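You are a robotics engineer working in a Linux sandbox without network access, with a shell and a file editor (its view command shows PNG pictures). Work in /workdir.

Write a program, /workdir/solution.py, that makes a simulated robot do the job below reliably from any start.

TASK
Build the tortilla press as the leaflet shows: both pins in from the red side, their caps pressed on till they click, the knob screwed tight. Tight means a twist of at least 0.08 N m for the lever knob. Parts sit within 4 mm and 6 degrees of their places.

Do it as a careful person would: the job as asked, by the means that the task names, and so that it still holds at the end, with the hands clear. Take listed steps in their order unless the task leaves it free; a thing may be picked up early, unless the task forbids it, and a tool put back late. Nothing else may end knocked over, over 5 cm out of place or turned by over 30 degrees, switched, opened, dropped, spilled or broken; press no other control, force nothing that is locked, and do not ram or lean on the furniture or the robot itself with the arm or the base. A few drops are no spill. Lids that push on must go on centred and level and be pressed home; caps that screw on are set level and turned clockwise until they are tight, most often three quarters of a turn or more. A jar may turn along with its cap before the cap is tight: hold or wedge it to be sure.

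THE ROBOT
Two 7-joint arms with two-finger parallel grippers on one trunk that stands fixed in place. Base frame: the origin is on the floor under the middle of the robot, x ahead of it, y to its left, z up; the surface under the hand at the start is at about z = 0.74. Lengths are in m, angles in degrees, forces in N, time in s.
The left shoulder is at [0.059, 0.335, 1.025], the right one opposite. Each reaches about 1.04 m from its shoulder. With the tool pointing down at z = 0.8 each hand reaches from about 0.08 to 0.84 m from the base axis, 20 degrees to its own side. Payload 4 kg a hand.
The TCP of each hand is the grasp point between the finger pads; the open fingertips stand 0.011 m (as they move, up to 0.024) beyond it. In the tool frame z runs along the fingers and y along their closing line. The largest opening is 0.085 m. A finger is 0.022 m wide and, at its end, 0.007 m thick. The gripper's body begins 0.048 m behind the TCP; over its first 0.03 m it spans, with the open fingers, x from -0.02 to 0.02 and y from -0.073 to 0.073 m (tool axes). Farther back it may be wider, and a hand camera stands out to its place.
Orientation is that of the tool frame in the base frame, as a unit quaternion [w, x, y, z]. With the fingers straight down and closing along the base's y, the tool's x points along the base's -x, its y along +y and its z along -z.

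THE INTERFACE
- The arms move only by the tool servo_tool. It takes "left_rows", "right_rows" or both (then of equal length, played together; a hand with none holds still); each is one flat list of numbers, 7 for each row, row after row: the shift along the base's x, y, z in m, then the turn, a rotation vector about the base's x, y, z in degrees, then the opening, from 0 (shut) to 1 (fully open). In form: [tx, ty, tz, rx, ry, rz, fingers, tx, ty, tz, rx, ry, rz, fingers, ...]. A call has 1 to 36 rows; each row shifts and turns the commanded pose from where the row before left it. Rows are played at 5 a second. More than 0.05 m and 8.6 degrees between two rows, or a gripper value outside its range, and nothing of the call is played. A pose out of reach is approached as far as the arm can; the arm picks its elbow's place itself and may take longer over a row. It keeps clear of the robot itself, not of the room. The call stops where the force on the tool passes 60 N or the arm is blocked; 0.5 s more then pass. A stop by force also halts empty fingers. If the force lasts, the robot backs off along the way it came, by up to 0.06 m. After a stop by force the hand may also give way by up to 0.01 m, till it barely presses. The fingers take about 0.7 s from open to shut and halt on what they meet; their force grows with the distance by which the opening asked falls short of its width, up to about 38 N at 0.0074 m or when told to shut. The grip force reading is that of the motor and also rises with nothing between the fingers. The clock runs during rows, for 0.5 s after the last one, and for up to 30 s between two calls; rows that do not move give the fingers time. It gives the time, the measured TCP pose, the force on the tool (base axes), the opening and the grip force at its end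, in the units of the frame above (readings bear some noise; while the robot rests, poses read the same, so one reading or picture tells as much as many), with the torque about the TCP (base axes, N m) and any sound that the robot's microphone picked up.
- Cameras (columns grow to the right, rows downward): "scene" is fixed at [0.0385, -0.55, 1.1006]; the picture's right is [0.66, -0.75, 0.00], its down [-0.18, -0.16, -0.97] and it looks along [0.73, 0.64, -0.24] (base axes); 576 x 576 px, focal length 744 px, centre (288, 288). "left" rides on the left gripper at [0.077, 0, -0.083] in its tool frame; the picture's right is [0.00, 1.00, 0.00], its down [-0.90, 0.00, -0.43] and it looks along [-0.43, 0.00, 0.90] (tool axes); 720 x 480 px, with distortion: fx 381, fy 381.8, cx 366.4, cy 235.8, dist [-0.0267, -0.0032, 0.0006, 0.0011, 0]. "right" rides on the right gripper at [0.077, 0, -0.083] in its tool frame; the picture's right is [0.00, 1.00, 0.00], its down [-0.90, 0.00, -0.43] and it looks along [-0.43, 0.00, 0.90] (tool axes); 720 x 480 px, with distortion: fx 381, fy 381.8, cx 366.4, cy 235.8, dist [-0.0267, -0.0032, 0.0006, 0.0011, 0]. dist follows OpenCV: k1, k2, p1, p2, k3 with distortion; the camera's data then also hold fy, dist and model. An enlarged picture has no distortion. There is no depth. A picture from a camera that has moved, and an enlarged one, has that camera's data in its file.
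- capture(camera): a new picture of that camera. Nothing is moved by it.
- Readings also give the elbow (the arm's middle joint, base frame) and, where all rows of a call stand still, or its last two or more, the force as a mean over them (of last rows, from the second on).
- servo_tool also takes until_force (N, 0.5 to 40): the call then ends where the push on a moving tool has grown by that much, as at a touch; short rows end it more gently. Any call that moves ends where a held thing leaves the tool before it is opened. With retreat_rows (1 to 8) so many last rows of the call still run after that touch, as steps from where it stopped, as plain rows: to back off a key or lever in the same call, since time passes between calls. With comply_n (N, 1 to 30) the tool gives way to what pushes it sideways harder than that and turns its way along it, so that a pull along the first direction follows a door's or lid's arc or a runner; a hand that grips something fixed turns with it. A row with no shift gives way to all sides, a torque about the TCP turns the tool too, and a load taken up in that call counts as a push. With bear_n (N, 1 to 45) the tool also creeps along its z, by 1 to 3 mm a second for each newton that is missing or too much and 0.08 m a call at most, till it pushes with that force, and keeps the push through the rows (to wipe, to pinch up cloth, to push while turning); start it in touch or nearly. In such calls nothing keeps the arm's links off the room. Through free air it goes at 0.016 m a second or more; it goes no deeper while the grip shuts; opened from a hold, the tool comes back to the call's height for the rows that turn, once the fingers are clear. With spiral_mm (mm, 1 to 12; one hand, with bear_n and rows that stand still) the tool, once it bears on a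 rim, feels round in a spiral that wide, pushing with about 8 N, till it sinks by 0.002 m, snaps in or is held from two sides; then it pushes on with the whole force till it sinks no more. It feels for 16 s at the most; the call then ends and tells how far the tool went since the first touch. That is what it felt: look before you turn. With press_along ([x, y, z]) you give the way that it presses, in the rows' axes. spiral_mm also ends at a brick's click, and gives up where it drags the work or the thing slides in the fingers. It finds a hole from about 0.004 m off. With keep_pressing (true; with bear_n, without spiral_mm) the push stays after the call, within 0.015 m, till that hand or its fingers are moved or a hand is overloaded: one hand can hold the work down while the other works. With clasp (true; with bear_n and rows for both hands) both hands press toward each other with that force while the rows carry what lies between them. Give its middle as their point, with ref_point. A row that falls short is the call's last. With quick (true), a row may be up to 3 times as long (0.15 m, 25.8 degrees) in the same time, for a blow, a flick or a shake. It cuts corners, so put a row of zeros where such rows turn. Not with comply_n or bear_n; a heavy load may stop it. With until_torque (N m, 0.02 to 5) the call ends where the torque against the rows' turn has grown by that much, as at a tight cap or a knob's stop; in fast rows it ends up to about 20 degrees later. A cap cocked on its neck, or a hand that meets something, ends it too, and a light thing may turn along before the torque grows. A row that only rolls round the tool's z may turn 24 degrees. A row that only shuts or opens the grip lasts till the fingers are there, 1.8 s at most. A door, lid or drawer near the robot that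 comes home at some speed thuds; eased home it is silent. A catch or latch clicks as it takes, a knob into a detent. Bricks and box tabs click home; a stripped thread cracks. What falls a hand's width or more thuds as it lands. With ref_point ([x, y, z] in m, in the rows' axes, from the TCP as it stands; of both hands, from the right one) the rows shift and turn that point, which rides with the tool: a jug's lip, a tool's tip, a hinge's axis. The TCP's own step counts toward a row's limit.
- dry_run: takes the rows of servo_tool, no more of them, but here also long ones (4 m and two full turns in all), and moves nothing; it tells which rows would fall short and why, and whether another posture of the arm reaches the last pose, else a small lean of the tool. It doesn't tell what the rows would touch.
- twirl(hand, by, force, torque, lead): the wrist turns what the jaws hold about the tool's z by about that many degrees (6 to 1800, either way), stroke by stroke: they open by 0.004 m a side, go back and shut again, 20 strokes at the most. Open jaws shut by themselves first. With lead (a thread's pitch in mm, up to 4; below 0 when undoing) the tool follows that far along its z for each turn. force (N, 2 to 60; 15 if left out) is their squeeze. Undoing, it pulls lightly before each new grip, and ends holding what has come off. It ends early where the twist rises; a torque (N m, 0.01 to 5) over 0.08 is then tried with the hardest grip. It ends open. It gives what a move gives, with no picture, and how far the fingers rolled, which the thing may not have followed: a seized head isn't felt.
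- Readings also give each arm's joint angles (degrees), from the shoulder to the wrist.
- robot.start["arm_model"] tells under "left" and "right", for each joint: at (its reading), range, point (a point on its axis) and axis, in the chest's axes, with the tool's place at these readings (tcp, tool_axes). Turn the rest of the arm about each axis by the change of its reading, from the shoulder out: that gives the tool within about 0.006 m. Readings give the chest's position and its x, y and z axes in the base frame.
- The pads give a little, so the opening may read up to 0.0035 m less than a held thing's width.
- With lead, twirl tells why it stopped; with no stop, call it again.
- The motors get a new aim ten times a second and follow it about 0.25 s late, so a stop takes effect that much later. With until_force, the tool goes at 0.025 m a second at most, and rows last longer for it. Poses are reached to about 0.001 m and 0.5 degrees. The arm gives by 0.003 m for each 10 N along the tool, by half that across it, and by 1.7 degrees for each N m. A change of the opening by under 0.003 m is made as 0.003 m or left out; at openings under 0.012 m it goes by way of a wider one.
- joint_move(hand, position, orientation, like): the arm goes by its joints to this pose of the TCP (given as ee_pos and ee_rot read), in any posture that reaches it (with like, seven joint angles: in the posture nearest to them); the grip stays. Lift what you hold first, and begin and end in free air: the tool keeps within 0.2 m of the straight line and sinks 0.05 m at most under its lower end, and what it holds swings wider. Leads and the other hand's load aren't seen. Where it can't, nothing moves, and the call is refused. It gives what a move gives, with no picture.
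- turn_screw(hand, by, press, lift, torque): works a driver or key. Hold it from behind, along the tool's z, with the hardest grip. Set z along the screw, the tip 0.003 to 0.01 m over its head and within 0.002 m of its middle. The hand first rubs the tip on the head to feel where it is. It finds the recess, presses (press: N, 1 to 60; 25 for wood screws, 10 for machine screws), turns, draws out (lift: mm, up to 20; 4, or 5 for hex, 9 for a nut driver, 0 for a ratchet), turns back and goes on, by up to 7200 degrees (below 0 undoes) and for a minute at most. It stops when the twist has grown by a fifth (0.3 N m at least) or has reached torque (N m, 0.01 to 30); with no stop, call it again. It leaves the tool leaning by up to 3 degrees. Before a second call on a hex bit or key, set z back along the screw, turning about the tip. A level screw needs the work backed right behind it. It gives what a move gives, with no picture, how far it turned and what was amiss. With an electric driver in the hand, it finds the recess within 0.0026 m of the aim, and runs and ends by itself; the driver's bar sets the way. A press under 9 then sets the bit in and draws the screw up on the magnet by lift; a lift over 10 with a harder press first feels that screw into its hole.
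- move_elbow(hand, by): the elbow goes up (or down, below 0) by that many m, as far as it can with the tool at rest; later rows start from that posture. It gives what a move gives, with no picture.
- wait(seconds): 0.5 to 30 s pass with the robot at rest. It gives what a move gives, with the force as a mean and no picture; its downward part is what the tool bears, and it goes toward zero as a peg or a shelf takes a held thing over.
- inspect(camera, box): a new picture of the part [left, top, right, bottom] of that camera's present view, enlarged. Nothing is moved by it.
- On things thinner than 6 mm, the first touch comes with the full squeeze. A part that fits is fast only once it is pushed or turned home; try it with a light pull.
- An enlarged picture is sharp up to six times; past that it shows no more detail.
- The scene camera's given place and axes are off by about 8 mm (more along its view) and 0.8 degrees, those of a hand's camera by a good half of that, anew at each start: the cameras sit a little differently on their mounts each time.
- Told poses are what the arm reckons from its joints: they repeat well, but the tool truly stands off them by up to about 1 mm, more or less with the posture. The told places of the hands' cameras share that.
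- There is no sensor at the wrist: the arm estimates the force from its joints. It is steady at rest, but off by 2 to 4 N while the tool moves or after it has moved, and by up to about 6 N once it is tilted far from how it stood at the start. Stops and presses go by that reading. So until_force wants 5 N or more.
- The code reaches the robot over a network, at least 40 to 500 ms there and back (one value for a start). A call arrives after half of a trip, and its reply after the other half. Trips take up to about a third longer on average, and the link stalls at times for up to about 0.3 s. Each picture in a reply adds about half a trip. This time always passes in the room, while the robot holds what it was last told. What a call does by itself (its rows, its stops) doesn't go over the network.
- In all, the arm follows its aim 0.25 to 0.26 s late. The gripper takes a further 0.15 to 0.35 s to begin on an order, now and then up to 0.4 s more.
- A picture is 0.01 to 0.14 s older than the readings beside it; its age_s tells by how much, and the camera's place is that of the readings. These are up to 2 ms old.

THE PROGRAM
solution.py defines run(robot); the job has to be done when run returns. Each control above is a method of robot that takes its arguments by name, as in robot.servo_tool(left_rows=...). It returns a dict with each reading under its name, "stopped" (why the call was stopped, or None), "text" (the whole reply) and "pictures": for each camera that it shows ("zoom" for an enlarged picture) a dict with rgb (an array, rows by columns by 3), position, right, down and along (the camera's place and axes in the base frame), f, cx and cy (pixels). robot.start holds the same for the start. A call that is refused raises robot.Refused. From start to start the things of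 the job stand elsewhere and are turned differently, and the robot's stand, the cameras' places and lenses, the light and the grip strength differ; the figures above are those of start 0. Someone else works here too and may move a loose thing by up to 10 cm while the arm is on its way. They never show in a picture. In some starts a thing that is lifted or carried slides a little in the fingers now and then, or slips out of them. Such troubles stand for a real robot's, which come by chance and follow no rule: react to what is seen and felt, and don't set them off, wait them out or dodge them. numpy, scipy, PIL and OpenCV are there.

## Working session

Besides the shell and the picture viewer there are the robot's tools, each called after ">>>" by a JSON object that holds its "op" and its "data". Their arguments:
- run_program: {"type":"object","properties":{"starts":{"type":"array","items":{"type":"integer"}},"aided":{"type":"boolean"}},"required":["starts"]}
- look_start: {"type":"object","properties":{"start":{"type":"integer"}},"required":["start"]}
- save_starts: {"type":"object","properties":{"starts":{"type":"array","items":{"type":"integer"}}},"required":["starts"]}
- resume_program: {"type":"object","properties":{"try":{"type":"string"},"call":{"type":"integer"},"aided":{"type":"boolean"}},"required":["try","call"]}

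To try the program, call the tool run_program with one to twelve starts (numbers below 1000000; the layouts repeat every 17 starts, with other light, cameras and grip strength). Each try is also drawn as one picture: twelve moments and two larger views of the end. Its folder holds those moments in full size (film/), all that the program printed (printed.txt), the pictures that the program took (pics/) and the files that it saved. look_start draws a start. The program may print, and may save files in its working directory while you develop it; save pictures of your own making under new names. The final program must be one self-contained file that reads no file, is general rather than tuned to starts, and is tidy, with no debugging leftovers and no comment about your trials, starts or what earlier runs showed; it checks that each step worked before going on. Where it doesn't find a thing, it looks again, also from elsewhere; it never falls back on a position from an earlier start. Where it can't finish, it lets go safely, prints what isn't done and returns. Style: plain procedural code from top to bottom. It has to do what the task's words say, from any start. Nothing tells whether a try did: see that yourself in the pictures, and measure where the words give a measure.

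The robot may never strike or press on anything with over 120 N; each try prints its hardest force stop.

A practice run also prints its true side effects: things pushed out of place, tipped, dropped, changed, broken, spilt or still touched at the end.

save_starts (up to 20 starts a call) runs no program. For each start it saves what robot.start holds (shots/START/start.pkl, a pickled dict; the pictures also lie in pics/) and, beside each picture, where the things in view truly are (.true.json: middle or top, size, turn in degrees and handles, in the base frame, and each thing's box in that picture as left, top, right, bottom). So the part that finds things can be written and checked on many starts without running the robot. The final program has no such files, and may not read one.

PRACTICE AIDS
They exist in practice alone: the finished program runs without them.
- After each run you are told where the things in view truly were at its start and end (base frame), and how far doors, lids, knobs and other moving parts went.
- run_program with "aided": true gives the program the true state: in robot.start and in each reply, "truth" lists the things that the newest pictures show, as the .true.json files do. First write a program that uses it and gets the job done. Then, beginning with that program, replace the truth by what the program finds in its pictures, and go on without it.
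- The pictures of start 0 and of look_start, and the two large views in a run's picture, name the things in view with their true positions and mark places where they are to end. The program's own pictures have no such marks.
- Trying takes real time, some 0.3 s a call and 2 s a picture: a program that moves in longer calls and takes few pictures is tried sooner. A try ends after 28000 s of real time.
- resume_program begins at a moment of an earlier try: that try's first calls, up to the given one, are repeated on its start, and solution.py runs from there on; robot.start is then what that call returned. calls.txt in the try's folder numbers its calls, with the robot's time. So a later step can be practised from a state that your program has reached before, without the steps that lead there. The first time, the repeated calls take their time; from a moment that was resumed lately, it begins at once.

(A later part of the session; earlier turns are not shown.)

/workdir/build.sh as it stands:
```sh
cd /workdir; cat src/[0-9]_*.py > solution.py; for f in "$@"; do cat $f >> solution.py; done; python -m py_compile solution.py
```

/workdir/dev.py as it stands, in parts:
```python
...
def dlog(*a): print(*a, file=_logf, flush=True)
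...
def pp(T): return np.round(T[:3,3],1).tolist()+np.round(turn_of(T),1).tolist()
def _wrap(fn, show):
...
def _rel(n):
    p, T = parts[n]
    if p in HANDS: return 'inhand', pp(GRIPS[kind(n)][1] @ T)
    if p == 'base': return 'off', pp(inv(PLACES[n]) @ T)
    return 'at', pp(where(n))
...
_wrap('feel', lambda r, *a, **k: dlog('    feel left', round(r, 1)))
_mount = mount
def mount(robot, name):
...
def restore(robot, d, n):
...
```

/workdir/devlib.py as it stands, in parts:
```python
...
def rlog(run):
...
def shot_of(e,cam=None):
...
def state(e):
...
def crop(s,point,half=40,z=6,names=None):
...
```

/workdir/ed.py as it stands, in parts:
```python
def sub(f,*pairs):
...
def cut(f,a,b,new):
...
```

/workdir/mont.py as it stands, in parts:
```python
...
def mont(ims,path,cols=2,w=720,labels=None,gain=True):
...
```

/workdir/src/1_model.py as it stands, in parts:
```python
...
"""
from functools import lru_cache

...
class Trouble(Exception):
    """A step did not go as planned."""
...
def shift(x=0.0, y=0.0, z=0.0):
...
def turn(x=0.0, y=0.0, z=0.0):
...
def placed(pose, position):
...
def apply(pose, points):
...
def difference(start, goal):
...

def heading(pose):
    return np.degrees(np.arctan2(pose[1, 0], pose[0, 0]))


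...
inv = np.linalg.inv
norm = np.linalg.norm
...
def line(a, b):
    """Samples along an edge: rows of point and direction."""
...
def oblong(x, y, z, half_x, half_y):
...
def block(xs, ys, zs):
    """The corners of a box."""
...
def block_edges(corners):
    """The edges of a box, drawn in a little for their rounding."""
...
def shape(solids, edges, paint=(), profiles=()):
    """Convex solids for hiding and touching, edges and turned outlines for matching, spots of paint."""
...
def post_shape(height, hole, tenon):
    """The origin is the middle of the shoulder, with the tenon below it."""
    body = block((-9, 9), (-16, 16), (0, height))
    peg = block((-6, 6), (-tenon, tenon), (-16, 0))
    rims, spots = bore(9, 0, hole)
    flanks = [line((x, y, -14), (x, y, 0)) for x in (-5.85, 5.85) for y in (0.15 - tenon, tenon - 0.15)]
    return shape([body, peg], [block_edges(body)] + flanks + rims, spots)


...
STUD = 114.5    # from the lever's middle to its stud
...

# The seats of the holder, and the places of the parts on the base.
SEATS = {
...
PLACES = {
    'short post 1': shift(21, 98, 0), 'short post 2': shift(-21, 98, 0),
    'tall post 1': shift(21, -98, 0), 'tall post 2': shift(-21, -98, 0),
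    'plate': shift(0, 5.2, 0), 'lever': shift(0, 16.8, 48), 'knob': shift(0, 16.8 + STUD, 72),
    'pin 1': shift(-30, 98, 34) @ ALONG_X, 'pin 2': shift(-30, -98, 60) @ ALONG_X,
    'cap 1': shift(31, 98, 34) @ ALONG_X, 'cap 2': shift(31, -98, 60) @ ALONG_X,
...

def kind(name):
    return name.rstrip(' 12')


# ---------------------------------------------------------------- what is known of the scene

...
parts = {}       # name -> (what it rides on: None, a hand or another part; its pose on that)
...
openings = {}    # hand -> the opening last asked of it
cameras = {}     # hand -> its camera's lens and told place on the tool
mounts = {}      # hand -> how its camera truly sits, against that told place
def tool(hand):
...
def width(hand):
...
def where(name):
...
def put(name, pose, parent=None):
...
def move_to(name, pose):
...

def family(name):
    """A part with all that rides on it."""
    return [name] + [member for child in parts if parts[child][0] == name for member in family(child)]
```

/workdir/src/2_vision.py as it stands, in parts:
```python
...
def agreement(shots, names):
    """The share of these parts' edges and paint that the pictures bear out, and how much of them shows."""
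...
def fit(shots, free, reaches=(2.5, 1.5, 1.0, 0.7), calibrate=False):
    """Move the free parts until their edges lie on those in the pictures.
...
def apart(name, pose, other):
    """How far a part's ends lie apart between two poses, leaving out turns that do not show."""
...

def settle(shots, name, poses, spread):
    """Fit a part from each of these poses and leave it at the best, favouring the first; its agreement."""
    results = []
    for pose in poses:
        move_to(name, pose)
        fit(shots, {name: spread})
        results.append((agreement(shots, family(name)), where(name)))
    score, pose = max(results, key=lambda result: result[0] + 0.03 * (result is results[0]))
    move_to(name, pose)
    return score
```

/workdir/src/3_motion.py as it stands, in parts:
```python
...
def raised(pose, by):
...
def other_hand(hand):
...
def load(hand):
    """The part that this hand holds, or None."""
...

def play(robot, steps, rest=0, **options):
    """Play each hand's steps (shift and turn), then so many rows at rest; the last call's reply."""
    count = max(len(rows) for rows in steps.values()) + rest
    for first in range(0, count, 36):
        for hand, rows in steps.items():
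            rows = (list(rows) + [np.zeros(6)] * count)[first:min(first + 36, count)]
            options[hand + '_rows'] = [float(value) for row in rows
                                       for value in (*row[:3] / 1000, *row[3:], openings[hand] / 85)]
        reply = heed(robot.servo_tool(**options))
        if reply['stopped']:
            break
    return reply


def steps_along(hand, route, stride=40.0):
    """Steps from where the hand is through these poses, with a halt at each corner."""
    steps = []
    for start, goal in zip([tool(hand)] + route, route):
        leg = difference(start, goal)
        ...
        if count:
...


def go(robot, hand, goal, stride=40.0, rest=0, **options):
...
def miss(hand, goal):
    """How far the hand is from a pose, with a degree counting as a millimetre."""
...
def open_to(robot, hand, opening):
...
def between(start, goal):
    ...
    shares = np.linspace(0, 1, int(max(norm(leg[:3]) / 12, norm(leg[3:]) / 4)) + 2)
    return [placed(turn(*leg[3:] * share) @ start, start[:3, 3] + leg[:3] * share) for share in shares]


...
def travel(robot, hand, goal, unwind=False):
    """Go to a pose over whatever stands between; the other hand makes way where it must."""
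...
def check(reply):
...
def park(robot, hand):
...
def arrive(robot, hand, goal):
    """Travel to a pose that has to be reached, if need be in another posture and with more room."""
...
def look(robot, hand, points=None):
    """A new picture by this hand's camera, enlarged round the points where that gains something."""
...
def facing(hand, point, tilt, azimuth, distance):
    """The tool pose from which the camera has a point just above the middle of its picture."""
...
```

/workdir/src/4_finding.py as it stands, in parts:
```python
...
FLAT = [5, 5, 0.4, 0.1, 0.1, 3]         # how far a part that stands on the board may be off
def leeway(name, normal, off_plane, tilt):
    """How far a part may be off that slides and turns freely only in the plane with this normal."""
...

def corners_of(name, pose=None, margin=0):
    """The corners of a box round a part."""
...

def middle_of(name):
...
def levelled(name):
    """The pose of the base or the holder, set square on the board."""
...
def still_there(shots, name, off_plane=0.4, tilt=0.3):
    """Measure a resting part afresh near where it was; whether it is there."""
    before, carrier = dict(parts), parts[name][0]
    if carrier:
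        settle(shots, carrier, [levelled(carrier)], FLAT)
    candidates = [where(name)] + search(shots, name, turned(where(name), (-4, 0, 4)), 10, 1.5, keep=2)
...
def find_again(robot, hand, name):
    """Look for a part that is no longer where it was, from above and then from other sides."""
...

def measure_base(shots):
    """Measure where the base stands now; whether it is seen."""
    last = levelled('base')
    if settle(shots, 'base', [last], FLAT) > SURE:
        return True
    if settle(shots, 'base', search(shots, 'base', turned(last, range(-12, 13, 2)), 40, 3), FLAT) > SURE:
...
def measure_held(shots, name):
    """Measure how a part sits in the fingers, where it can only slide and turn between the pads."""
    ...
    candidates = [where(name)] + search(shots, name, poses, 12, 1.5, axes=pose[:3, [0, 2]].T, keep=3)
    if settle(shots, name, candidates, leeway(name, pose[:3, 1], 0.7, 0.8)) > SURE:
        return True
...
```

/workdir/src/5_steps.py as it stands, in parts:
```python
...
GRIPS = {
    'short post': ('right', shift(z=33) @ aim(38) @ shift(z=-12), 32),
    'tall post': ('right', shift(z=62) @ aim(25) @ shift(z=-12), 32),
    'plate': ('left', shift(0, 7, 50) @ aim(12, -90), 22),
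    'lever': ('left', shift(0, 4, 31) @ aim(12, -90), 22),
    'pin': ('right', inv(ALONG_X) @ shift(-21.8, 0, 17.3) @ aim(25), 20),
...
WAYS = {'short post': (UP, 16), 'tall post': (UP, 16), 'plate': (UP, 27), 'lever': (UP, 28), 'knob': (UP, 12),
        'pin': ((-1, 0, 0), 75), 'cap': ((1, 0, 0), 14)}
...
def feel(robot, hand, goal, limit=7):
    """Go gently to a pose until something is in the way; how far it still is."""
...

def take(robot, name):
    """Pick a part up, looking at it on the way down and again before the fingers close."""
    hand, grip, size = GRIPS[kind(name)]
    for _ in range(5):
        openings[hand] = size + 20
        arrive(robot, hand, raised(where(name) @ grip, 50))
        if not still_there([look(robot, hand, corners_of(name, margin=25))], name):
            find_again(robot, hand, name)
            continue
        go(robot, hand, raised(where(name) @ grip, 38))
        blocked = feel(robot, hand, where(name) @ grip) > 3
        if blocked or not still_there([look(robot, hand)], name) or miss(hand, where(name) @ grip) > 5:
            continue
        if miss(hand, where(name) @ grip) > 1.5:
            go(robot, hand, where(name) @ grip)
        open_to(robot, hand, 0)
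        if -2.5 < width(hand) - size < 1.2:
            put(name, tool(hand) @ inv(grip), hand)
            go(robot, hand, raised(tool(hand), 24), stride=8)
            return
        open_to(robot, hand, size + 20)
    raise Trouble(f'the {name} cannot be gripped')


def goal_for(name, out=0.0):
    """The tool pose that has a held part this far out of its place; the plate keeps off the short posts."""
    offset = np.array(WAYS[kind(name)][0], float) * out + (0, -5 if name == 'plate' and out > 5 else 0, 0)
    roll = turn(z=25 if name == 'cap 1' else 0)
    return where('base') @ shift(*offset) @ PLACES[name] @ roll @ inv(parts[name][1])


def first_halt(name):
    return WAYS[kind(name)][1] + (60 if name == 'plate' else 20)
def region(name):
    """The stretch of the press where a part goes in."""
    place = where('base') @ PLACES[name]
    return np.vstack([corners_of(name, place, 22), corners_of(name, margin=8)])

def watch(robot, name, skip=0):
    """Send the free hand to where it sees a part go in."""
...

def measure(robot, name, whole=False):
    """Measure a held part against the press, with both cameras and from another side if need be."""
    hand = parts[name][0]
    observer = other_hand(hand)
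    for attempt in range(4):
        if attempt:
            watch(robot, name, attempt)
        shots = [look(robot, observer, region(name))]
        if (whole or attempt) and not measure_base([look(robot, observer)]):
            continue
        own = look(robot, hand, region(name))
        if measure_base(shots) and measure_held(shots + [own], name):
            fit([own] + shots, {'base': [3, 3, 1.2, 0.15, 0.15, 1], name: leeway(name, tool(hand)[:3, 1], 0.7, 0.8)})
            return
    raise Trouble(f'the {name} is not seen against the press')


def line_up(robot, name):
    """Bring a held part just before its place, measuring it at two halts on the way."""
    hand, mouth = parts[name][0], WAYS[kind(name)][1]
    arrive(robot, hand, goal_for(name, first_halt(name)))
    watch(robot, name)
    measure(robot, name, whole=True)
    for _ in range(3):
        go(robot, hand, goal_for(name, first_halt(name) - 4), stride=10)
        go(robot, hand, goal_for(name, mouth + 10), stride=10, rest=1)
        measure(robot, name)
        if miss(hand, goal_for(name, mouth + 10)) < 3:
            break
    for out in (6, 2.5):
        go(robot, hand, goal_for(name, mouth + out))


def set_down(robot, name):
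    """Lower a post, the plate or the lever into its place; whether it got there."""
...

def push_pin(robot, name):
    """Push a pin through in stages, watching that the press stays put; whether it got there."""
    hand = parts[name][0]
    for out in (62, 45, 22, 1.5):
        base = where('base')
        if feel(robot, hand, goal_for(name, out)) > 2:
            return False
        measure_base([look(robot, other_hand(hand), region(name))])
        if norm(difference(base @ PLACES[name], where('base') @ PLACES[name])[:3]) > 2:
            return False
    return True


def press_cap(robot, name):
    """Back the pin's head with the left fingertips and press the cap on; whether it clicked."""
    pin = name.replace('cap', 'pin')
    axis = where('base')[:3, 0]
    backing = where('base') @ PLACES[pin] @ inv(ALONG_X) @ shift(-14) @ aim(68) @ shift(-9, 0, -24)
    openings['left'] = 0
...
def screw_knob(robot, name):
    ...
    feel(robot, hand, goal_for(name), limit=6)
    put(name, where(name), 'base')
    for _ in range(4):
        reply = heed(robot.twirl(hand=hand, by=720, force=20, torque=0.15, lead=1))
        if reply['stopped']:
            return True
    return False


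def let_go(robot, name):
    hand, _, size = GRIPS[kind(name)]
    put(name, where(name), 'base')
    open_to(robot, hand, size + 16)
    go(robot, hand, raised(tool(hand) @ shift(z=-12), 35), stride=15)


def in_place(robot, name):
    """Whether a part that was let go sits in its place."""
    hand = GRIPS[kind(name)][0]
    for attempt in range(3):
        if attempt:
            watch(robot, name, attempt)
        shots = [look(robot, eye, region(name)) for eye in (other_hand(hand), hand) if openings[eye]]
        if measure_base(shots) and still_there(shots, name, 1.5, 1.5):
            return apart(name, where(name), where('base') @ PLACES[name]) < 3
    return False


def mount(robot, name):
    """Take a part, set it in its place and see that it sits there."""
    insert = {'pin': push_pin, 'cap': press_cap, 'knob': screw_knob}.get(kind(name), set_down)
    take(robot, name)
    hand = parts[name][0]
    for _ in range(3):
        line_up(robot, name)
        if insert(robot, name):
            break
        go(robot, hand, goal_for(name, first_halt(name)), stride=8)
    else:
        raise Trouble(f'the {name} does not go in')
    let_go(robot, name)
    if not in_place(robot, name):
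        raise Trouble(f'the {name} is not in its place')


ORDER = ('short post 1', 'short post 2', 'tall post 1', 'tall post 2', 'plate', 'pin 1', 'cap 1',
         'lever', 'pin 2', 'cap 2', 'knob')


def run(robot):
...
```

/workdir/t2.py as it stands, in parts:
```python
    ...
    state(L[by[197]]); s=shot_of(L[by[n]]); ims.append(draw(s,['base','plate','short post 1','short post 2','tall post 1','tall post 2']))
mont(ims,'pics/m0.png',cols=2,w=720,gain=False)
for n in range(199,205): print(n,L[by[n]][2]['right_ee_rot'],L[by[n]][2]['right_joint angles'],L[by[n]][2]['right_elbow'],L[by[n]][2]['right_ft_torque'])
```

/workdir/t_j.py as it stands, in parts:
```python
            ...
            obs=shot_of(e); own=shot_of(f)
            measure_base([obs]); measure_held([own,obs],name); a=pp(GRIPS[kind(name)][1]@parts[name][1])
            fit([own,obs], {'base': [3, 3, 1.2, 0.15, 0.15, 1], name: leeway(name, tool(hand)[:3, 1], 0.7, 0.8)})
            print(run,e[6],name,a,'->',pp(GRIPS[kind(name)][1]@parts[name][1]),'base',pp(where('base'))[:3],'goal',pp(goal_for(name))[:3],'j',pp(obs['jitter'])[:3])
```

```bash
cd /workdir && python - <<'E'
from ed import *
sub('src/1_model.py',
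("""    peg = block((-6, 6), (-tenon, tenon), (-16, 0))
""","""    peg = np.vstack([block((-6, 6), (-tenon, tenon), (-13.7, 0)), block((-4.5, 4.5), (1.5 - tenon, tenon - 1.5), (-16,))])
"""),
("""    flanks = [line((x, y, -14), (x, y, 0)) for x in (-5.85, 5.85) for y in (0.15 - tenon, tenon - 0.15)]
    return shape([body, peg], [block_edges(body)] + flanks + rims, spots)
""","""    flanks = [line((x, y, -13.7), (x, y, 0)) for x in (-5.9, 5.9) for y in (0.1 - tenon, tenon - 0.1)]
    tip = [oblong(0, 0, -13.7, 5.9, tenon - 0.1), oblong(0, 0, -15.9, 4.5, tenon - 1.5)]
    return shape([body, peg], [block_edges(body)] + flanks + tip + rims, spots)
"""),
("""def heading(pose):""","""def stepped(pose, step):
    return placed(turn(*step[3:]) @ pose, pose[:3, 3] + step[:3])


def heading(pose):"""),
("""'lever': shift(0, 16.8, 48), 'knob': shift(0, 16.8 + STUD, 72),""","""'lever': shift(0, 16.8, 48), 'knob': shift(0, STUD, 24),"""),
("# The seats of the holder, and the places of the parts on the base.","# The seats of the holder, and the places of the parts on the base (the knob's is on the lever)."),
("""

def kind(name):
    return name.rstrip(' 12')
""","""
# How much a part may shift and turn in its seat or place, in its own axes.
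PLAY = {
    'short post': [0.25, 0.25, 0.15, 0.6, 0.6, 0.8], 'tall post': [0.25, 0.25, 0.15, 0.6, 0.6, 0.8],
    'plate': [1, 1.5, 0.15, 0.1, 0.1, 1], 'lever': [1, 1.5, 0.3, 0.2, 0.3, 1], 'knob': [0.3, 0.3, 1, 0.5, 0.5, 1],
    'pin': [0.5, 0.5, 1.5, 0.5, 0.5, 1], 'cap': [0.5, 0.5, 1.5, 0.5, 0.5, 1],
}


def kind(name):
    return name.rstrip(' 12')


def carrier_of(name):
    return 'lever' if name == 'knob' else 'base'
"""),
("""cameras = {} ""","""aims = {}        # hand -> the pose last asked of it
cameras = {} """),
("""def family(name):""","""def place_of(name):
    return where(carrier_of(name)) @ PLACES[name]


def family(name):"""),
)
cut('src/2_vision.py','def settle(',None,'''def with_riders(name, spread):
    """A part's leeway together with the play of all that rides on it."""
    return {name: spread, **{rider: PLAY[kind(rider)] for rider in family(name)[1:]}}


def settle(shots, name, poses, spread):
    """Fit a part from each of these poses and leave it at the best, favouring the first; its agreement."""
    before, results = dict(parts), []
    for pose in poses:
        parts.update(before)
        move_to(name, pose)
        for shot in shots:
            shot['jitter'] = np.eye(4)
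        fit(shots, with_riders(name, spread))
        results.append((agreement(shots, family(name)), dict(parts), [shot['jitter'] for shot in shots]))
    score, best, jitters = max(results, key=lambda result: result[0] + 0.03 * (result is results[0]))
    parts.update(best)
    for shot, jitter in zip(shots, jitters):
        shot['jitter'] = jitter
    return score

''')
sub('src/3_motion.py',
("""        for hand, rows in steps.items():
            rows = (list(rows) + [np.zeros(6)] * count)[first:min(first + 36, count)]
""","""        for hand, rows in steps.items():
            rows = (list(rows) + [np.zeros(6)] * count)[first:min(first + 36, count)]
            aims[hand] = reduce(stepped, rows, asked(hand))
"""),
("""        if reply['stopped']:
            break
    return reply
""","""        if reply['stopped']:
            aims.clear()
            break
    return reply
"""),
("""def play(robot,""","""def asked(hand):
    \"\"\"The pose that the arm is following: the one last asked, as far as the readings bear it out.\"\"\"
    lag = difference(aims.get(hand, tool(hand)), tool(hand))
    return tool(hand) if norm(lag) > 2 else stepped(tool(hand), -0.75 * lag)


def play(robot,"""),
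("zip([tool(hand)] + route, route)","zip([asked(hand)] + route, route)"),
("[placed(turn(*leg[3:] * share) @ start, start[:3, 3] + leg[:3] * share) for share in shares]","[stepped(start, leg * share) for share in shares]"),
)
sub('src/1_model.py',("from functools import lru_cache","from functools import lru_cache, reduce"))
sub('src/4_finding.py',
("""    last = levelled('base')
    if settle""","""    last = levelled('base')
    parts.update({name: ('base', PLACES[name]) for name in family('base') if 'post' in name and seated(name)})
    if settle"""),
("""def measure_base(shots):""","""def seated(name):
    return apart(name, where(name), place_of(name)) < 2.5


def measure_base(shots):"""),
("settle(shots, carrier, [levelled(carrier)], FLAT)","settle(shots, root, [levelled(root)], FLAT)"),
("""    before, carrier = dict(parts), parts[name][0]
    if carrier:
""","""    before, root = dict(parts), next((root for root in ('base', 'holder') if name in family(root)), None)
    if root:
"""),
)
cut('src/5_steps.py','def take(','def first_halt(','''def take(robot, name):
    """Grip a part, looking at it on the way down and again before the fingers close."""
    hand, grip, size = GRIPS[kind(name)]
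    for _ in range(5):
        openings[hand] = size + 20
        arrive(robot, hand, raised(where(name) @ grip, 50))
        if not still_there([look(robot, hand, corners_of(name, margin=25))], name):
            find_again(robot, hand, name)
            continue
        go(robot, hand, raised(where(name) @ grip, 38))
        blocked = feel(robot, hand, where(name) @ grip) > 3
        if blocked or not still_there([look(robot, hand)], name) or miss(hand, where(name) @ grip) > 5:
            continue
        if miss(hand, where(name) @ grip) > 1.5:
            go(robot, hand, where(name) @ grip)
        open_to(robot, hand, 0)
        if -2.5 < width(hand) - size < 1.2:
            put(name, tool(hand) @ inv(grip), hand)
            return
        open_to(robot, hand, size + 20)
    raise Trouble(f'the {name} cannot be gripped')


def goal_for(name, out=0.0):
    """The tool pose that has a held part this far out of its place; the plate keeps off the short posts."""
    offset = np.array(WAYS[kind(name)][0], float) * out + (0, -5 if name == 'plate' and out > 5 else 0, 0)
    roll = turn(z=25 if name == 'cap 1' else 0)
    return shift(*where('base')[:3, :3] @ offset) @ place_of(name) @ roll @ inv(parts[name][1])


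''')
cut('src/5_steps.py','def measure(','def set_down(','''def measure(robot, name, whole=False):
    """Measure a held part against the press, with both cameras and from another side if need be."""
    hand = parts[name][0]
    observer = other_hand(hand)
    for attempt in range(4):
        if attempt:
            watch(robot, name, attempt)
        if (whole or attempt) and not measure_base([look(robot, observer)]):
            continue
        shots = [look(robot, eye, region(name)) for eye in (hand, observer)]
        if measure_base(shots[1:]) and measure_held(shots, name):
            fit(shots, {**with_riders('base', [3, 3, 1.2, 0.15, 0.15, 1]), name: held_leeway(name)})
            return
    raise Trouble(f'the {name} is not seen against the press')


def line_up(robot, name, side):
    """Bring a held part just before its place, measuring it at two halts on the way."""
    hand, mouth = parts[name][0], WAYS[kind(name)][1]
    if miss(hand, goal_for(name, first_halt(name))) > 4:
        arrive(robot, hand, goal_for(name, first_halt(name)))
    watch(robot, name, side)
    measure(robot, name, whole=True)
    for _ in range(3):
        route = [goal_for(name, out) for out in (first_halt(name) - 4, mouth + 10)]
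        check(play(robot, {hand: steps_along(hand, route, stride=10)}, rest=1))
        measure(robot, name)
        if miss(hand, goal_for(name, mouth + 10)) < 3:
            break
    go(robot, hand, goal_for(name, mouth + 3.5))


''')
cut('src/5_steps.py','def push_pin(','def press_cap(','''def push_pin(robot, name):
    """Push a pin through in stages, watching that it gains on the press; whether it got there."""
    hand = parts[name][0]
    for out in (62, 47, 23, 1):
        for _ in range(2):
            feel(robot, hand, goal_for(name, out), limit=9)
            measure_base([look(robot, other_hand(hand), region(name))])
            if miss(hand, goal_for(name, out)) < 2.5:
                break
        else:
            return False
    return True


''')
cut('src/5_steps.py','def let_go(','ORDER =','''def let_go(robot, name):
    hand, _, size = GRIPS[kind(name)]
    put(name, where(name), carrier_of(name))
    open_to(robot, hand, size + 16)
    go(robot, hand, raised(tool(hand) @ shift(z=-12), 35), stride=15)


def inspect_place(robot, name):
    """Measure how a part that was let go sits on the press."""
    hand = GRIPS[kind(name)][0]
    for attempt in range(3):
        if attempt:
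            watch(robot, name, attempt)
        shots = [look(robot, eye, region(name)) for eye in (hand, other_hand(hand)) if openings[eye]]
        if measure_base(shots) and still_there(shots, name, 1.5, 1.5):
            return
    raise Trouble(f'the {name} is not seen on the press')


def hole_offset(name):
    """How far the hole of the plate or the lever lies from the line of its pin, in the base's axes."""
    hole = apply(inv(PLACES[name]) @ PLACES['pin 1' if name == 'plate' else 'pin 2'], (0, 0, 30))
    return apply(inv(where('base')) @ where(name), hole) - apply(PLACES[name], hole)


def trim(robot, name):
    """Slide the plate or the lever along until its hole is in line with those of the posts."""
    hand = GRIPS[name][0]
    for _ in range(3):
        offset = hole_offset(name)[1]
        if abs(offset) < 1:
            return
        take(robot, name)
        go(robot, hand, shift(*-offset * where('base')[:3, 1]) @ asked(hand), rest=1)
        let_go(robot, name)
        inspect_place(robot, name)


def mount(robot, name):
    """Take a part, set it in its place and see that it sits there."""
    insert = {'pin': push_pin, 'cap': press_cap, 'knob': screw_knob}.get(kind(name), set_down)
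    take(robot, name)
    hand = parts[name][0]
    go(robot, hand, raised(tool(hand), 24), stride=8)
    for attempt in range(5):
        line_up(robot, name, attempt // 2)
        if insert(robot, name):
            break
        go(robot, hand, goal_for(name, first_halt(name)), stride=8)
    else:
        raise Trouble(f'the {name} does not go in')
    let_go(robot, name)
    inspect_place(robot, name)
    if name in ('plate', 'lever'):
        trim(robot, name)
    if apart(name, where(name), place_of(name)) > 3.5:
        raise Trouble(f'the {name} is not in its place')


''')
sub('src/5_steps.py',("    place = where('base') @ PLACES[name]\n    return np.vstack([corners_of(name, place, 22),","    return np.vstack([corners_of(name, place_of(name), 22),"),
("put(name, where(name), 'base')\n    for _ in range(4)","put(name, where(name), 'lever')\n    for _ in range(4)"),
("backing = where('base') @ PLACES[pin]","backing = place_of(pin)"))
sub('src/4_finding.py',("settle(shots, name, candidates, leeway(name, pose[:3, 1], 0.7, 0.8))","settle(shots, name, candidates, held_leeway(name))"),
("def corners_of(","""def held_leeway(name):
    return leeway(name, tool(parts[name][0])[:3, 1], 0.6, 0.6)


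def corners_of("""))
sub('dev.py',("    if p == 'base': return","    if p in ('base', 'lever'): return"),
("_mount = mount","""_wrap('measure', lambda r, robot, n, **k: dlog('    joint', n, *_rel(n), 'base', pp(where('base'))))
_wrap('hole_offset', lambda r, n: dlog('    hole', np.round(r, 1)))
_mount = mount"""))
E
sh build.sh dev.py; sed -i 's/measure_base(\[obs\]); measure_held/measure_base([obs]); measure_held/; s/leeway(name, tool(hand)\[:3, 1\], 0.7, 0.8)/held_leeway(name)/' t_j.py; python t_j.py 016_start3 016_start2
```

```text
016_start3 51 short post 1 [-0.9, 0.3, 1.5, -0.1, 1.4, -0.2] -> [-1.2, 0.7, 1.3, -0.4, 1.6, -0.3] base [708.0, 62.1, 774.3] goal [721.3, 159.2, 815.2] j [-0.1, -0.6, 0.1]
016_start3 64 short post 1 [-0.6, 0.3, 1.5, -0.2, 1.5, -0.2] -> [-0.0, 0.3, 0.7, -0.2, 1.2, -0.3] base [708.9, 62.1, 773.8] goal [721.3, 159.6, 815.3] j [-0.4, -0.5, 0.8]
016_start3 87 short post 2 [0.7, 0.1, -2.9, 0.0, -1.7, -0.1] -> [0.7, 0.2, -3.4, 0.1, -1.7, -0.2] base [708.7, 62.3, 773.8] goal [680.6, 160.1, 819.9] j [-0.3, -0.5, 0.6]
016_start3 111 tall post 1 [-0.2, 0.2, -0.0, -0.3, 0.1, -0.2] -> [-0.2, 0.2, -0.1, -0.3, 0.1, -0.3] base [708.6, 62.0, 774.1] goal [725.0, -36.6, 847.1] j [-0.2, -0.6, 0.6]
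016_start3 134 tall post 2 [-0.1, -0.2, 1.3, -0.1, 0.5, -0.3] -> [-0.1, -0.2, 0.8, -0.1, 0.4, -0.4] base [707.8, 62.6, 774.2] goal [682.4, -35.7, 846.3] j [-0.0, -0.4, 0.3]
016_start2 51 short post 1 [-0.3, 0.0, -0.5, 0.1, 0.5, -0.1] -> [-0.3, 0.1, -0.6, 0.2, 0.5, -0.1] base [710.4, 70.3, 773.6] goal [724.1, 168.4, 816.5] j [-0.4, -0.2, 0.2]
016_start2 75 short post 2 [-0.8, 0.0, -1.0, 0.0, 0.6, -0.1] -> [-0.9, 0.0, -0.8, 0.0, 0.7, -0.1] base [710.4, 70.6, 774.2] goal [682.4, 168.6, 817.4] j [-0.5, -0.4, 0.5]
016_start2 101 tall post 1 [0.6, 0.2, 1.5, -0.4, -0.1, -0.3] -> [0.6, 0.1, 1.7, -0.4, 0.0, -0.4] base [710.9, 70.0, 774.5] goal [726.2, -28.7, 845.7] j [-0.5, -0.5, 0.1]
016_start2 124 tall post 2 [-0.4, 0.3, -0.1, 0.2, 0.2, -0.3] -> [-0.4, 0.3, -0.3, 0.2, 0.2, -0.5] base [710.6, 70.1, 774.3] goal [684.6, -27.8, 847.6] j [-0.2, -0.3, 0.2]
```

```bash
cd /workdir && sed -n 115,150p runs/016_start3/dev.txt | cut -c1-110 | grep -v "inspect\|capture"
```

```text
== mount short post 2 after call 72
  [73] 128s r [772.4, -138.0, 862.6] F[-0.9, -1.3, -1.6] w52.1 q[28, 48, 14, 82, 10, 15, -31]
    settle holder 0.83 at [679.8, -187.9, 747.9, -0.0, 0.0, 0.2]
    settle short post 2 1.0 at [779.7, -137.6, 769.9, -0.0, 0.0, 0.1]
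  [75] 129s r [772.0, -137.2, 850.6] F[-0.2, -2.1, 0.0] w52.1
  [76] 132s r [771.8, -138.8, 811.3] F[0.6, -0.8, 0.6] w52.1
    feel left 1.7
    settle holder 0.98 at [679.5, -188.0, 747.9, -0.0, 0.1, 0.2]
    settle short post 2 1.0 at [779.4, -137.6, 769.8, -0.0, 0.1, 0.4]
  [78] 134s r [771.8, -138.7, 812.0] F[1.7, -1.2, 0.6] w32.0
  [79] 135s r [771.9, -138.5, 835.7] F[1.0, -1.9, -1.5] w32.0
  [80] 139s r [678.3, 160.9, 852.0] F[-0.1, -2.4, -0.1] w32.0 q[60, 62, 28, 55, 8, 40, -56]
  [81] 141s l [611.2, 290.8, 854.0] F[-1.4, 0.9, 0.6] w85.1
    settle base 0.95 at [707.5, 63.2, 773.9, -0.0, 0.0, 0.2]
    settle base 0.93 at [707.6, 63.0, 773.7, -0.0, 0.0, 0.2]
    settle short post 2 0.97 inhand [0.3, 0.1, -4.1, 0.1, -1.3, -0.1]
  [85] 142s r [680.2, 161.1, 852.6] F[-0.8, -2.4, -1.0] w32.0
  [86] 144s r [680.9, 159.4, 845.1] F[0.1, -1.0, 0.0] w32.0
    settle base 0.96 at [707.7, 63.0, 773.8, -0.0, 0.0, 0.2]
    settle short post 2 0.97 inhand [0.1, 0.2, -4.0, 0.2, -2.1, -0.3]
  [89] 145s r [680.7, 160.8, 842.5] F[0.7, -1.7, -0.1] w32.0
  [90] 146s r [680.6, 159.9, 838.6] F[1.4, -0.9, 0.3] w32.0
  [91] 147s r [680.6, 159.8, 832.7] F[0.1, -2.3, -0.3] w32.0 stopped in row 3 (right hand): the force on the t
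  [92] 148s r [680.9, 160.0, 819.9] F[0.0, -2.0, 1.0] w32.0
    feel left 1.0
  [93] 149s r [680.7, 160.0, 818.6] F[0.0, -1.7, 0.0] w47.5
  [94] 151s r [673.5, 160.6, 864.3] F[0.5, 0.4, -1.6] w47.5
```

>>> {"op": "run_program", "data": {"starts": [2,3]}}

```text
start 2: the program ran to its end; ended at 634 s after 365 calls; force stops 0; side effects: none; picture: runs/017_start2/film.png
truly, at the start (base frame, m): press base middle [0.71, 0.07, 0.761], turned -90.0 degrees; short press post middle [0.78, -0.13, 0.785], turned -90.0 degrees; short press post middle [0.725, -0.13, 0.785], turned -90.0 degrees; tall press post middle [0.78, -0.21, 0.8], turned -90.0 degrees; tall press post middle [0.725, -0.21, 0.8], turned -90.0 degrees; press plate middle [0.725, 0.326, 0.772], turned -90.0 degrees; press lever middle [0.59, 0.282, 0.766], turned -90.0 degrees; hinge pin middle [0.61, -0.121, 0.77], turned -90.0 degrees; hinge pin middle [0.61, -0.176, 0.77], turned -90.0 degrees; pin cap middle [0.649, -0.241, 0.768], turned -90.0 degrees; pin cap middle [0.584, -0.241, 0.768], turned -90.0 degrees; lever knob middle [0.58, -0.045, 0.766], turned -90.0 degrees; press kit board middle [0.68, 0.07, 0.744], turned -90.0 degrees; parts holder middle [0.68, -0.18, 0.76], turned -90.0 degrees
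truly, at the end (base frame, m): press base middle [0.714, 0.072, 0.761], turned -92.0 degrees; short press post middle [0.696, 0.17, 0.789], turned -92.0 degrees; tall press post middle [0.69, -0.025, 0.804], turned -92.0 degrees; tall press post middle [0.732, -0.027, 0.804], turned -92.0 degrees; press plate middle [0.716, 0.093, 0.798], turned -92.0 degrees; press lever middle [0.715, 0.088, 0.84], turned -92.0 degrees; hinge pin middle [0.717, 0.169, 0.807], turned -92.0 degrees; hinge pin middle [0.71, -0.025, 0.833], turned -92.0 degrees; pin cap middle [0.75, -0.027, 0.833], turned -92.0 degrees; lever knob middle [0.58, -0.045, 0.766], turned -90.0 degrees; press kit board middle [0.68, 0.07, 0.744], turned -90.0 degrees; parts holder middle [0.68, -0.18, 0.76], turned -90.0 degrees
", line 1069, in take
    raise Trouble(f'the {name} cannot be gripped')
<run_path>.Trouble: the knob cannot be gripped

start 3: the program ran to its end; ended at 212 s after 133 calls; force stops 0; side effects: none; picture: runs/017_start3/film.png
truly, at the start (base frame, m): press base middle [0.708, 0.062, 0.761], turned -90.0 degrees; short press post middle [0.779, -0.138, 0.785], turned -90.0 degrees; short press post middle [0.724, -0.138, 0.785], turned -90.0 degrees; tall press post middle [0.779, -0.218, 0.8], turned -90.0 degrees; tall press post middle [0.724, -0.218, 0.8], turned -90.0 degrees; press plate middle [0.723, 0.318, 0.772], turned -90.0 degrees; press lever middle [0.588, 0.273, 0.766], turned -90.0 degrees; hinge pin middle [0.609, -0.129, 0.77], turned -90.0 degrees; hinge pin middle [0.609, -0.184, 0.77], turned -90.0 degrees; pin cap middle [0.648, -0.249, 0.768], turned -90.0 degrees; pin cap middle [0.583, -0.249, 0.768], turned -90.0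 degrees; lever knob middle [0.578, -0.054, 0.766], turned -90.0 degrees; press kit board middle [0.678, 0.062, 0.744], turned -90.0 degrees; parts holder middle [0.679, -0.188, 0.76], turned -90.0 degrees
truly, at the end (base frame, m): press base middle [0.708, 0.062, 0.761], turned -90.0 degrees; short press post middle [0.687, 0.16, 0.789], turned -89.0 degrees; short press post middle [0.729, 0.16, 0.789], turned -90.0 degrees; tall press post middle [0.687, -0.036, 0.804], turned -89.0 degrees; tall press post middle [0.73, -0.036, 0.804], turned -89.0 degrees; press plate middle [0.724, 0.319, 0.772], turned -90.0 degrees; press lever middle [0.588, 0.273, 0.766], turned -90.0 degrees; hinge pin middle [0.609, -0.129, 0.77], turned -90.0 degrees; hinge pin middle [0.609, -0.184, 0.77], turned -90.0 degrees; pin cap middle [0.648, -0.249, 0.768], turned -90.0 degrees; pin cap middle [0.583, -0.249, 0.768], turned -90.0 degrees; lever knob middle [0.578, -0.054, 0.766], turned -90.0 degrees; press kit board middle [0.678, 0.062, 0.744], turned -90.0 degrees; orange t-shirt middle [0.907, 0.555, 0.773], its own corners (two of the hem, then the upper outer ends) [[0.941, 0.457, 0.743], [0.947, 0.545, 0.741], [0.981, 0.622, 0.744], [0.813, 0.519, 0.741]], the middle of its top edge [0.867, 0.648, 0.751], 23% lying open; press leaflet middle [0.944, 0.019, 0.873], turned -94.0 degrees
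 raise Dropped(f'the {name} slipped out of the {hand} hand')
<run_path>.Dropped: the plate slipped out of the left hand
```

```bash
cd /workdir; awk '/== mount plate/{f=1} f' runs/017_start3/dev.txt | cut -c1-220 | grep -v "inspect\|capture\|^ *File\|~~\|\^\^" | head -16; echo; grep "==\|off \[\|hole\|heard\|stopped in" runs/017_start2/dev.txt | cut -c1-130 | head -60;  awk '/== mount knob/{f=1} f' runs/017_start2/dev.txt | cut -c1-130 | grep -v "inspect\|capture" | head -16
```

```text
== mount plate after call 122
  [123] 192s l [613.0, 94.8, 909.0] F[-3.3, -0.8, 0.2] w42.2
  [124] 198s l [723.1, 310.1, 909.2] F[-0.4, -0.6, -0.7] w42.2 q[-18, 65, -54, 40, 35, 87, 77]
  [125] 199s l [722.1, 309.9, 848.1] F[0.7, -0.1, 1.6] w42.2
    settle plate 0.84 at [722.9, 301.5, 748.0, -0.1, 0.0, 0.1]
  [127] 200s l [722.4, 308.6, 836.3] F[-1.0, -0.7, 1.1] w42.2
  [128] 202s l [722.1, 308.4, 797.4] F[0.4, 0.0, 1.7] w42.2
    feel left 1.1
    settle plate 0.99 at [722.7, 301.6, 747.2, 0.1, 0.0, 0.1]
  [130] 204s l [722.2, 308.8, 798.2] F[-1.1, -0.1, 0.3] w22.1
  [131] 206s l [721.7, 308.6, 823.0] F[0.3, 0.3, -3.9] w22.1
  [132] 210s r [420.0, -499.5, 1000.1] F[0.3, 0.3, 1.0] w47.5 q[-14, 0, 26, 124, -33, 37, 64]
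  [133] 212s l [722.0, 308.6, 903.0] F[0.2, -0.8, 1.1] w0.0 q[-18, 65, -53, 40, 35, 86, 77] stopped in row 4 (left hand): the held thing left the tool; the commanded pose is now the measured one
Traceback (most recent call last):

== mount short post 1 after call 32
    settle short post 1 1.0 off [-0.4, 0.5, 0.6, 0.3, 0.5, 0.1]
== mount short post 2 after call 57
    settle short post 2 0.99 off [-0.4, 0.5, 0.4, 0.3, 0.5, -0.2]
== mount tall post 1 after call 78
    settle tall post 1 1.0 off [0.2, 0.2, 0.7, -0.2, 0.0, -0.5]
== mount tall post 2 after call 101
    settle tall post 2 1.0 off [0.3, 0.1, 0.6, -0.1, -0.1, -0.1]
== mount plate after call 122
    settle plate 0.91 off [-0.2, -0.4, -0.9, -0.4, 0.5, 0.2]
    hole [-0.2 -0.1 -1.6]
== mount pin 1 after call 150
    settle pin 1 0.81 off [0.7, -0.8, -1.7, -0.2, 0.6, -0.2]
== mount cap 1 after call 182
  [219] 372s l [638.6, 167.7, 809.2] F[-13.5, 2.1, -0.4] w0.0 r [751.2, 158.0, 826.7] F[16.0, -0.6, 0.7] w20.1 heard: snap
    settle cap 1 0.79 off [1.5, -0.3, -1.3, 0.0, 0.2, 25.3]
== mount lever after call 224
    settle lever 0.95 off [0.1, 0.6, -0.1, 0.0, 1.4, -0.2]
    hole [ 0.1  0.6 -0.2]
== mount pin 2 after call 252
    settle pin 2 0.81 off [0.7, 0.9, -2.6, 0.2, -0.4, -0.1]
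== mount cap 2 after call 284
  [318] 535s l [640.1, -23.2, 834.1] F[-9.9, 2.6, -0.3] w0.0 r [753.0, -27.8, 855.6] F[13.5, -1.4, 0.5] w20.1 heard: snap
    settle cap 2 0.93 off [0.3, 0.8, -0.8, 1.0, -0.3, 0.2]
== mount knob after call 323
    dlog('== mount', name, 'after call', robot.n); _mount(robot, name)
== mount knob after call 323
  [324] 547s r [419.9, -500.8, 999.9] F[1.1, -0.7, 2.8] w36.0 q[-22, 0, 18, 124, -32, 36, 63]
  [325] 549s l [615.0, -22.8, 924.6] F[2.1, 2.1, -1.9] w52.4
  [326] 557s l [580.0, -45.7, 924.5] F[-0.8, 0.2, -0.9] w52.4 q[36, 52, 1, 47, 0, 81, 10]
  [327] 559s l [580.4, -45.6, 833.9] F[1.5, 0.8, -0.7] w52.4
    settle knob 0.49 at [581.4, -46.3, 748.0, 0.0, 0.0, -0.1]
  [329] 561s l [580.7, -45.6, 984.6] F[0.6, 0.8, -1.7] w52.4
  [330] 565s l [489.6, -46.0, 983.6] F[3.6, -1.1, 0.3] w52.4 q[67, 27, 20, 92, 20, 44, -63]
  [331] 566s l [489.4, -45.5, 983.6] F[0.7, 1.1, -0.7] w52.4
    settle knob 0.81 at [581.5, -44.3, 748.0, 0.0, 0.0, -0.1]
  [333] 568s l [489.3, -45.6, 983.6] F[0.8, 0.9, -0.6] w52.4
  [334] 573s l [581.7, -44.2, 983.5] F[2.4, -0.1, -0.4] w52.4 q[35, 51, -2, 39, 2, 90, 9]
  [335] 575s l [581.1, -44.1, 834.0] F[1.1, -0.8, -0.2] w52.4
    settle knob 0.52 at [581.4, -46.0, 748.0, 0.0, 0.0, -0.1]
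  [337] 577s l [580.8, -44.0, 983.5] F[0.1, 0.6, 0.0] w52.4
  [338] 581s l [490.3, -43.9, 983.9] F[1.7, 0.1, -1.5] w52.4 q[66, 27, 18, 92, 21, 44, -63]
```

View /workdir/runs/017_start2/film.png

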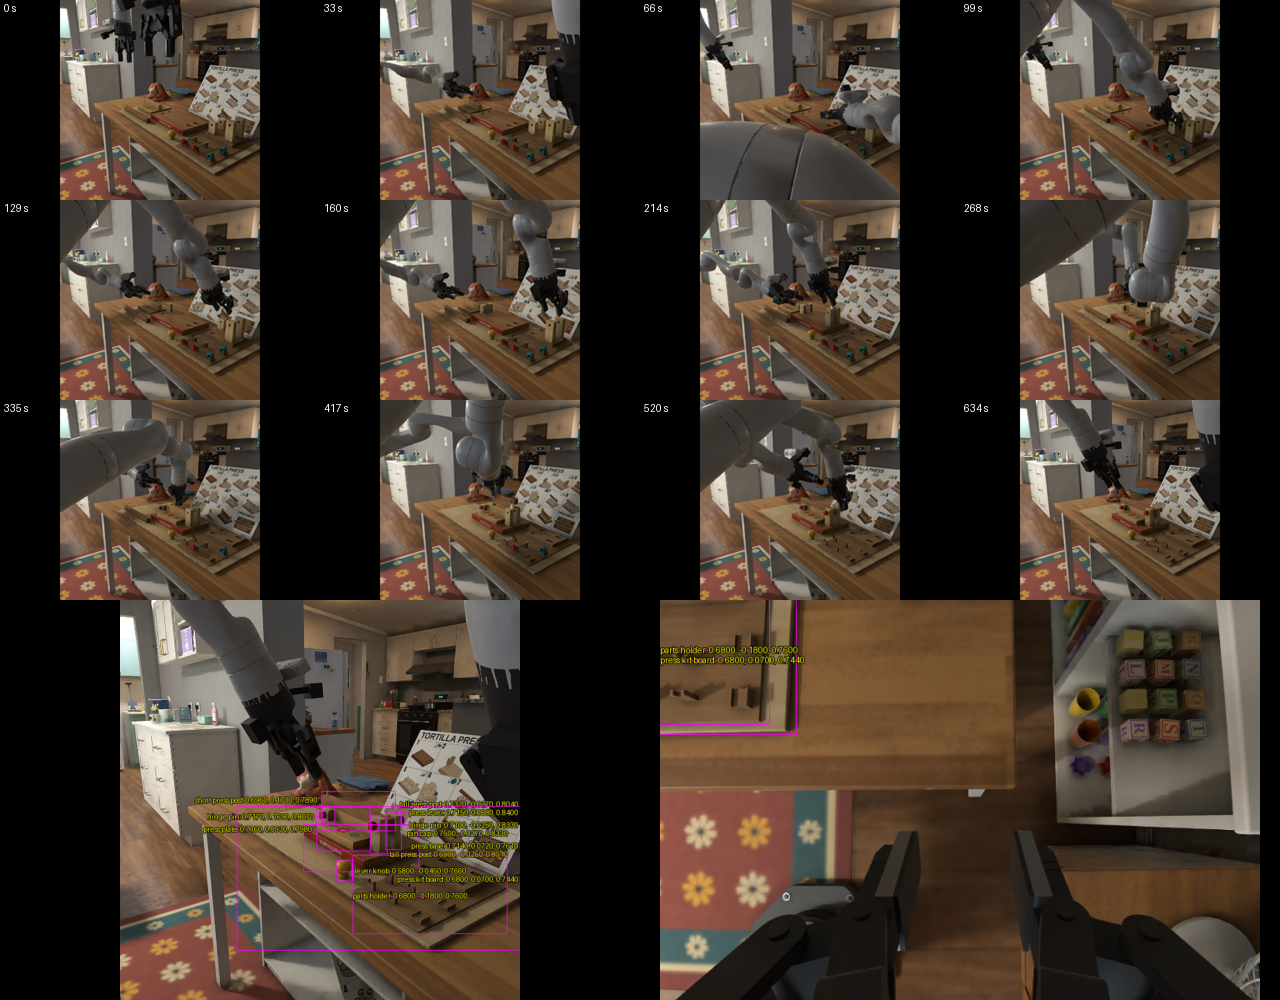

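```bash
cd /workdir
python - <<'E'
from devlib import *
L=rlog('017_start2'); by={e[6]:e for e in L}
ims=[]
for n,h,z in ((328,200,1.5),(332,38,8),(24,38,8),(17,38,8)):
    state(by[330]); s=shot_of(by[n]); put('knob',shift(580.5,-45,748))
    if n!=328 or 1: fit([s],{'knob':FLAT})
    print(n,pp(where('knob')))
    ims.append(crop(s,apply(where('knob'),(0,0,18)),half=h,z=z if z>2 else 2,names=['knob']))
mont(ims,'pics/m0.png',cols=4,w=450,gain=False)
E
ls runs/004_start1/; python - <<'E'
import pickle
V=pickle.load(open('/workdir/runs/004_start1/views.pkl','rb')); print([(v[0],v[1]) for v in V])
E
```

```text
328 [581.4, -46.2, 748.0, 0.0, -0.0, 0.0]
332 [581.5, -44.2, 748.0, -0.0, 0.0, 0.0]
24 [580.0, -45.4, 748.0, 0.0, -0.0, -0.0]
17 [579.0, -45.7, 748.0, 0.0, -0.0, -0.0]
calls.txt
film
film.png
pics
printed.txt
solution.py
views.pkl
[('posts', 'right'), ('posts', 'right'), ('posts', 'right'), ('posts2', 'right'), ('posts2', 'right'), ('pins', 'right'), ('pins', 'right'), ('pins', 'right'), ('pins2', 'right'), ('pins2', 'right'), ('pins2', 'right'), ('mortR', 'right'), ('mortR', 'right'), ('mortR2', 'right'), ('mortR2', 'right'), ('pinside', 'right'), ('pinside', 'right'), ('mortL', 'left'), ('mortL', 'left'), ('plate', 'left'), ('plate', 'left'), ('plate2', 'left'), ('plate2', 'left'), ('plate2', 'left'), ('lever', 'left'), ('lever', 'left'), ('lever', 'left'), ('lever2', 'left'), ('lever2', 'left'), ('lever2', 'left')]
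```

View /workdir/pics/m0.png

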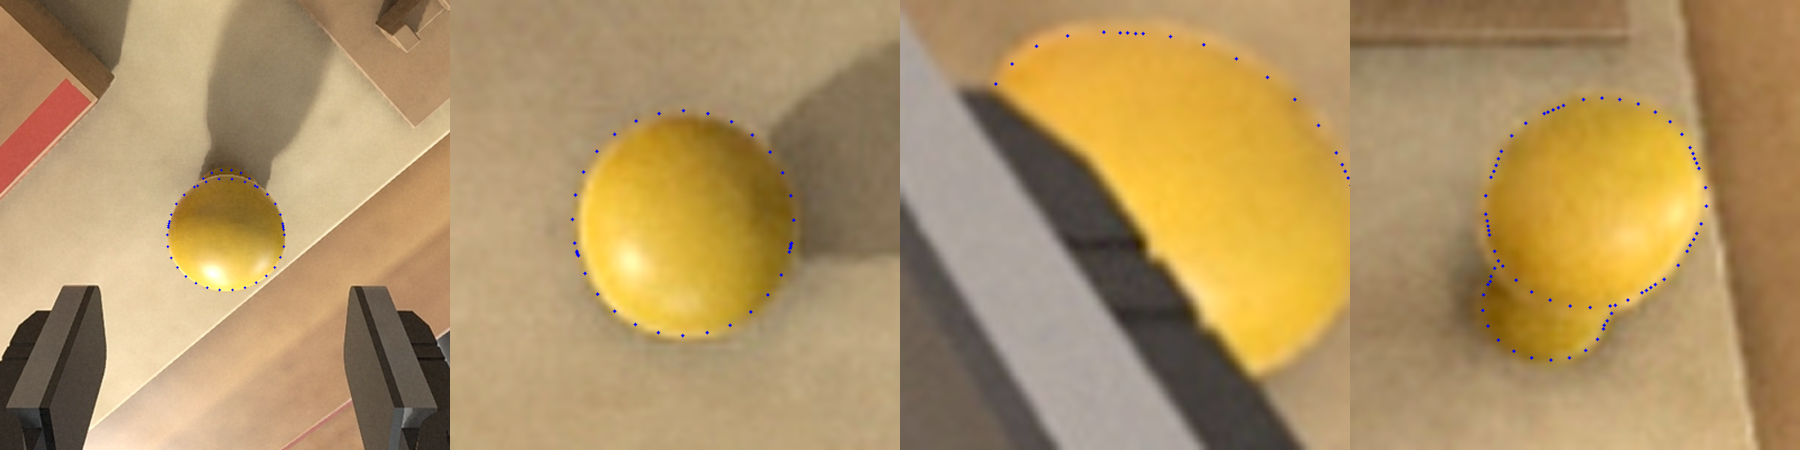

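```bash
cd /workdir && cat > t_res.py <<'E'
RESUME = 1
def resumed(robot):
    restore(robot, '017_start2', 323)
    park(robot, 'right')
    k = middle_of('knob')
    openings['left'] = 85
    for tilt, az, d in ((90, 0, 210), (70, -20, 200), (45, 0, 200)):
        travel(robot, 'left', facing('left', k, tilt, az, d))
        look(robot, 'left', corners_of('knob', margin=4))
    hand, grip, size = GRIPS['knob']
    put('knob', shift(580.3, -45.3, 748))
    openings[hand] = 52
    arrive(robot, hand, raised(where('knob') @ grip, 50))
    feel(robot, hand, where('knob') @ grip)
    look(robot, hand)
    open_to(robot, hand, 0)
    put('knob', tool(hand) @ inv(grip), hand)
    go(robot, hand, raised(tool(hand), 24), stride=8)
    arrive(robot, hand, shift(560, 60, 960) @ grip)
    openings['right'] = 85
    for tilt, az in ((115, 70), (90, 70)):
        travel(robot, 'right', facing('right', middle_of('knob'), tilt, az, 240))
        look(robot, 'right', corners_of('knob', margin=4))
    look(robot, hand)
E
sh build.sh dev.py t_res.py
```

```text
(no output)
```

>>> {"op": "resume_program", "data": {"try": "017_start2", "call": 323}}

```text
start 2: the program ran to its end; ended at 607 s after 32 calls; force stops 0; side effects: tp knob is still touched; picture: runs/018_start2/film.png
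truly, at the start (base frame, m): press base middle [0.71, 0.07, 0.761], turned -90.0 degrees; short press post middle [0.78, -0.13, 0.785], turned -90.0 degrees; short press post middle [0.725, -0.13, 0.785], turned -90.0 degrees; tall press post middle [0.78, -0.21, 0.8], turned -90.0 degrees; tall press post middle [0.725, -0.21, 0.8], turned -90.0 degrees; press plate middle [0.725, 0.326, 0.772], turned -90.0 degrees; press lever middle [0.59, 0.282, 0.766], turned -90.0 degrees; hinge pin middle [0.61, -0.121, 0.77], turned -90.0 degrees; hinge pin middle [0.61, -0.176, 0.77], turned -90.0 degrees; pin cap middle [0.649, -0.241, 0.768], turned -90.0 degrees; pin cap middle [0.584, -0.241, 0.768], turned -90.0 degrees; lever knob middle [0.58, -0.045, 0.766], turned -90.0 degrees; press kit board middle [0.68, 0.07, 0.744], turned -90.0 degrees; parts holder middle [0.68, -0.18, 0.76], turned -90.0 degrees
truly, at the end (base frame, m): press base middle [0.729, 0.098, 0.761], turned -78.0 degrees; short press post middle [0.689, 0.189, 0.789], turned -78.0 degrees; tall press post middle [0.729, -0.003, 0.804], turned -78.0 degrees; tall press post middle [0.771, 0.006, 0.804], turned -79.0 degrees; press plate middle [0.725, 0.118, 0.798], turned -78.0 degrees; press lever middle [0.728, 0.132, 0.84], turned -80.0 degrees; hinge pin middle [0.71, 0.193, 0.807], turned -78.0 degrees; hinge pin middle [0.671, -0.069, 0.755], turned 54.0 degrees; pin cap middle [0.749, 0.201, 0.807], turned -78.0 degrees; lever knob middle [0.559, 0.061, 0.977], turned -90.0 degrees; press kit board middle [0.679, 0.071, 0.744], turned -90.0 degrees; parts holder middle [0.68, -0.179, 0.76], turned -90.0 degrees; press leaflet middle [0.958, -0.031, 0.873], turned -97.0 degrees
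```

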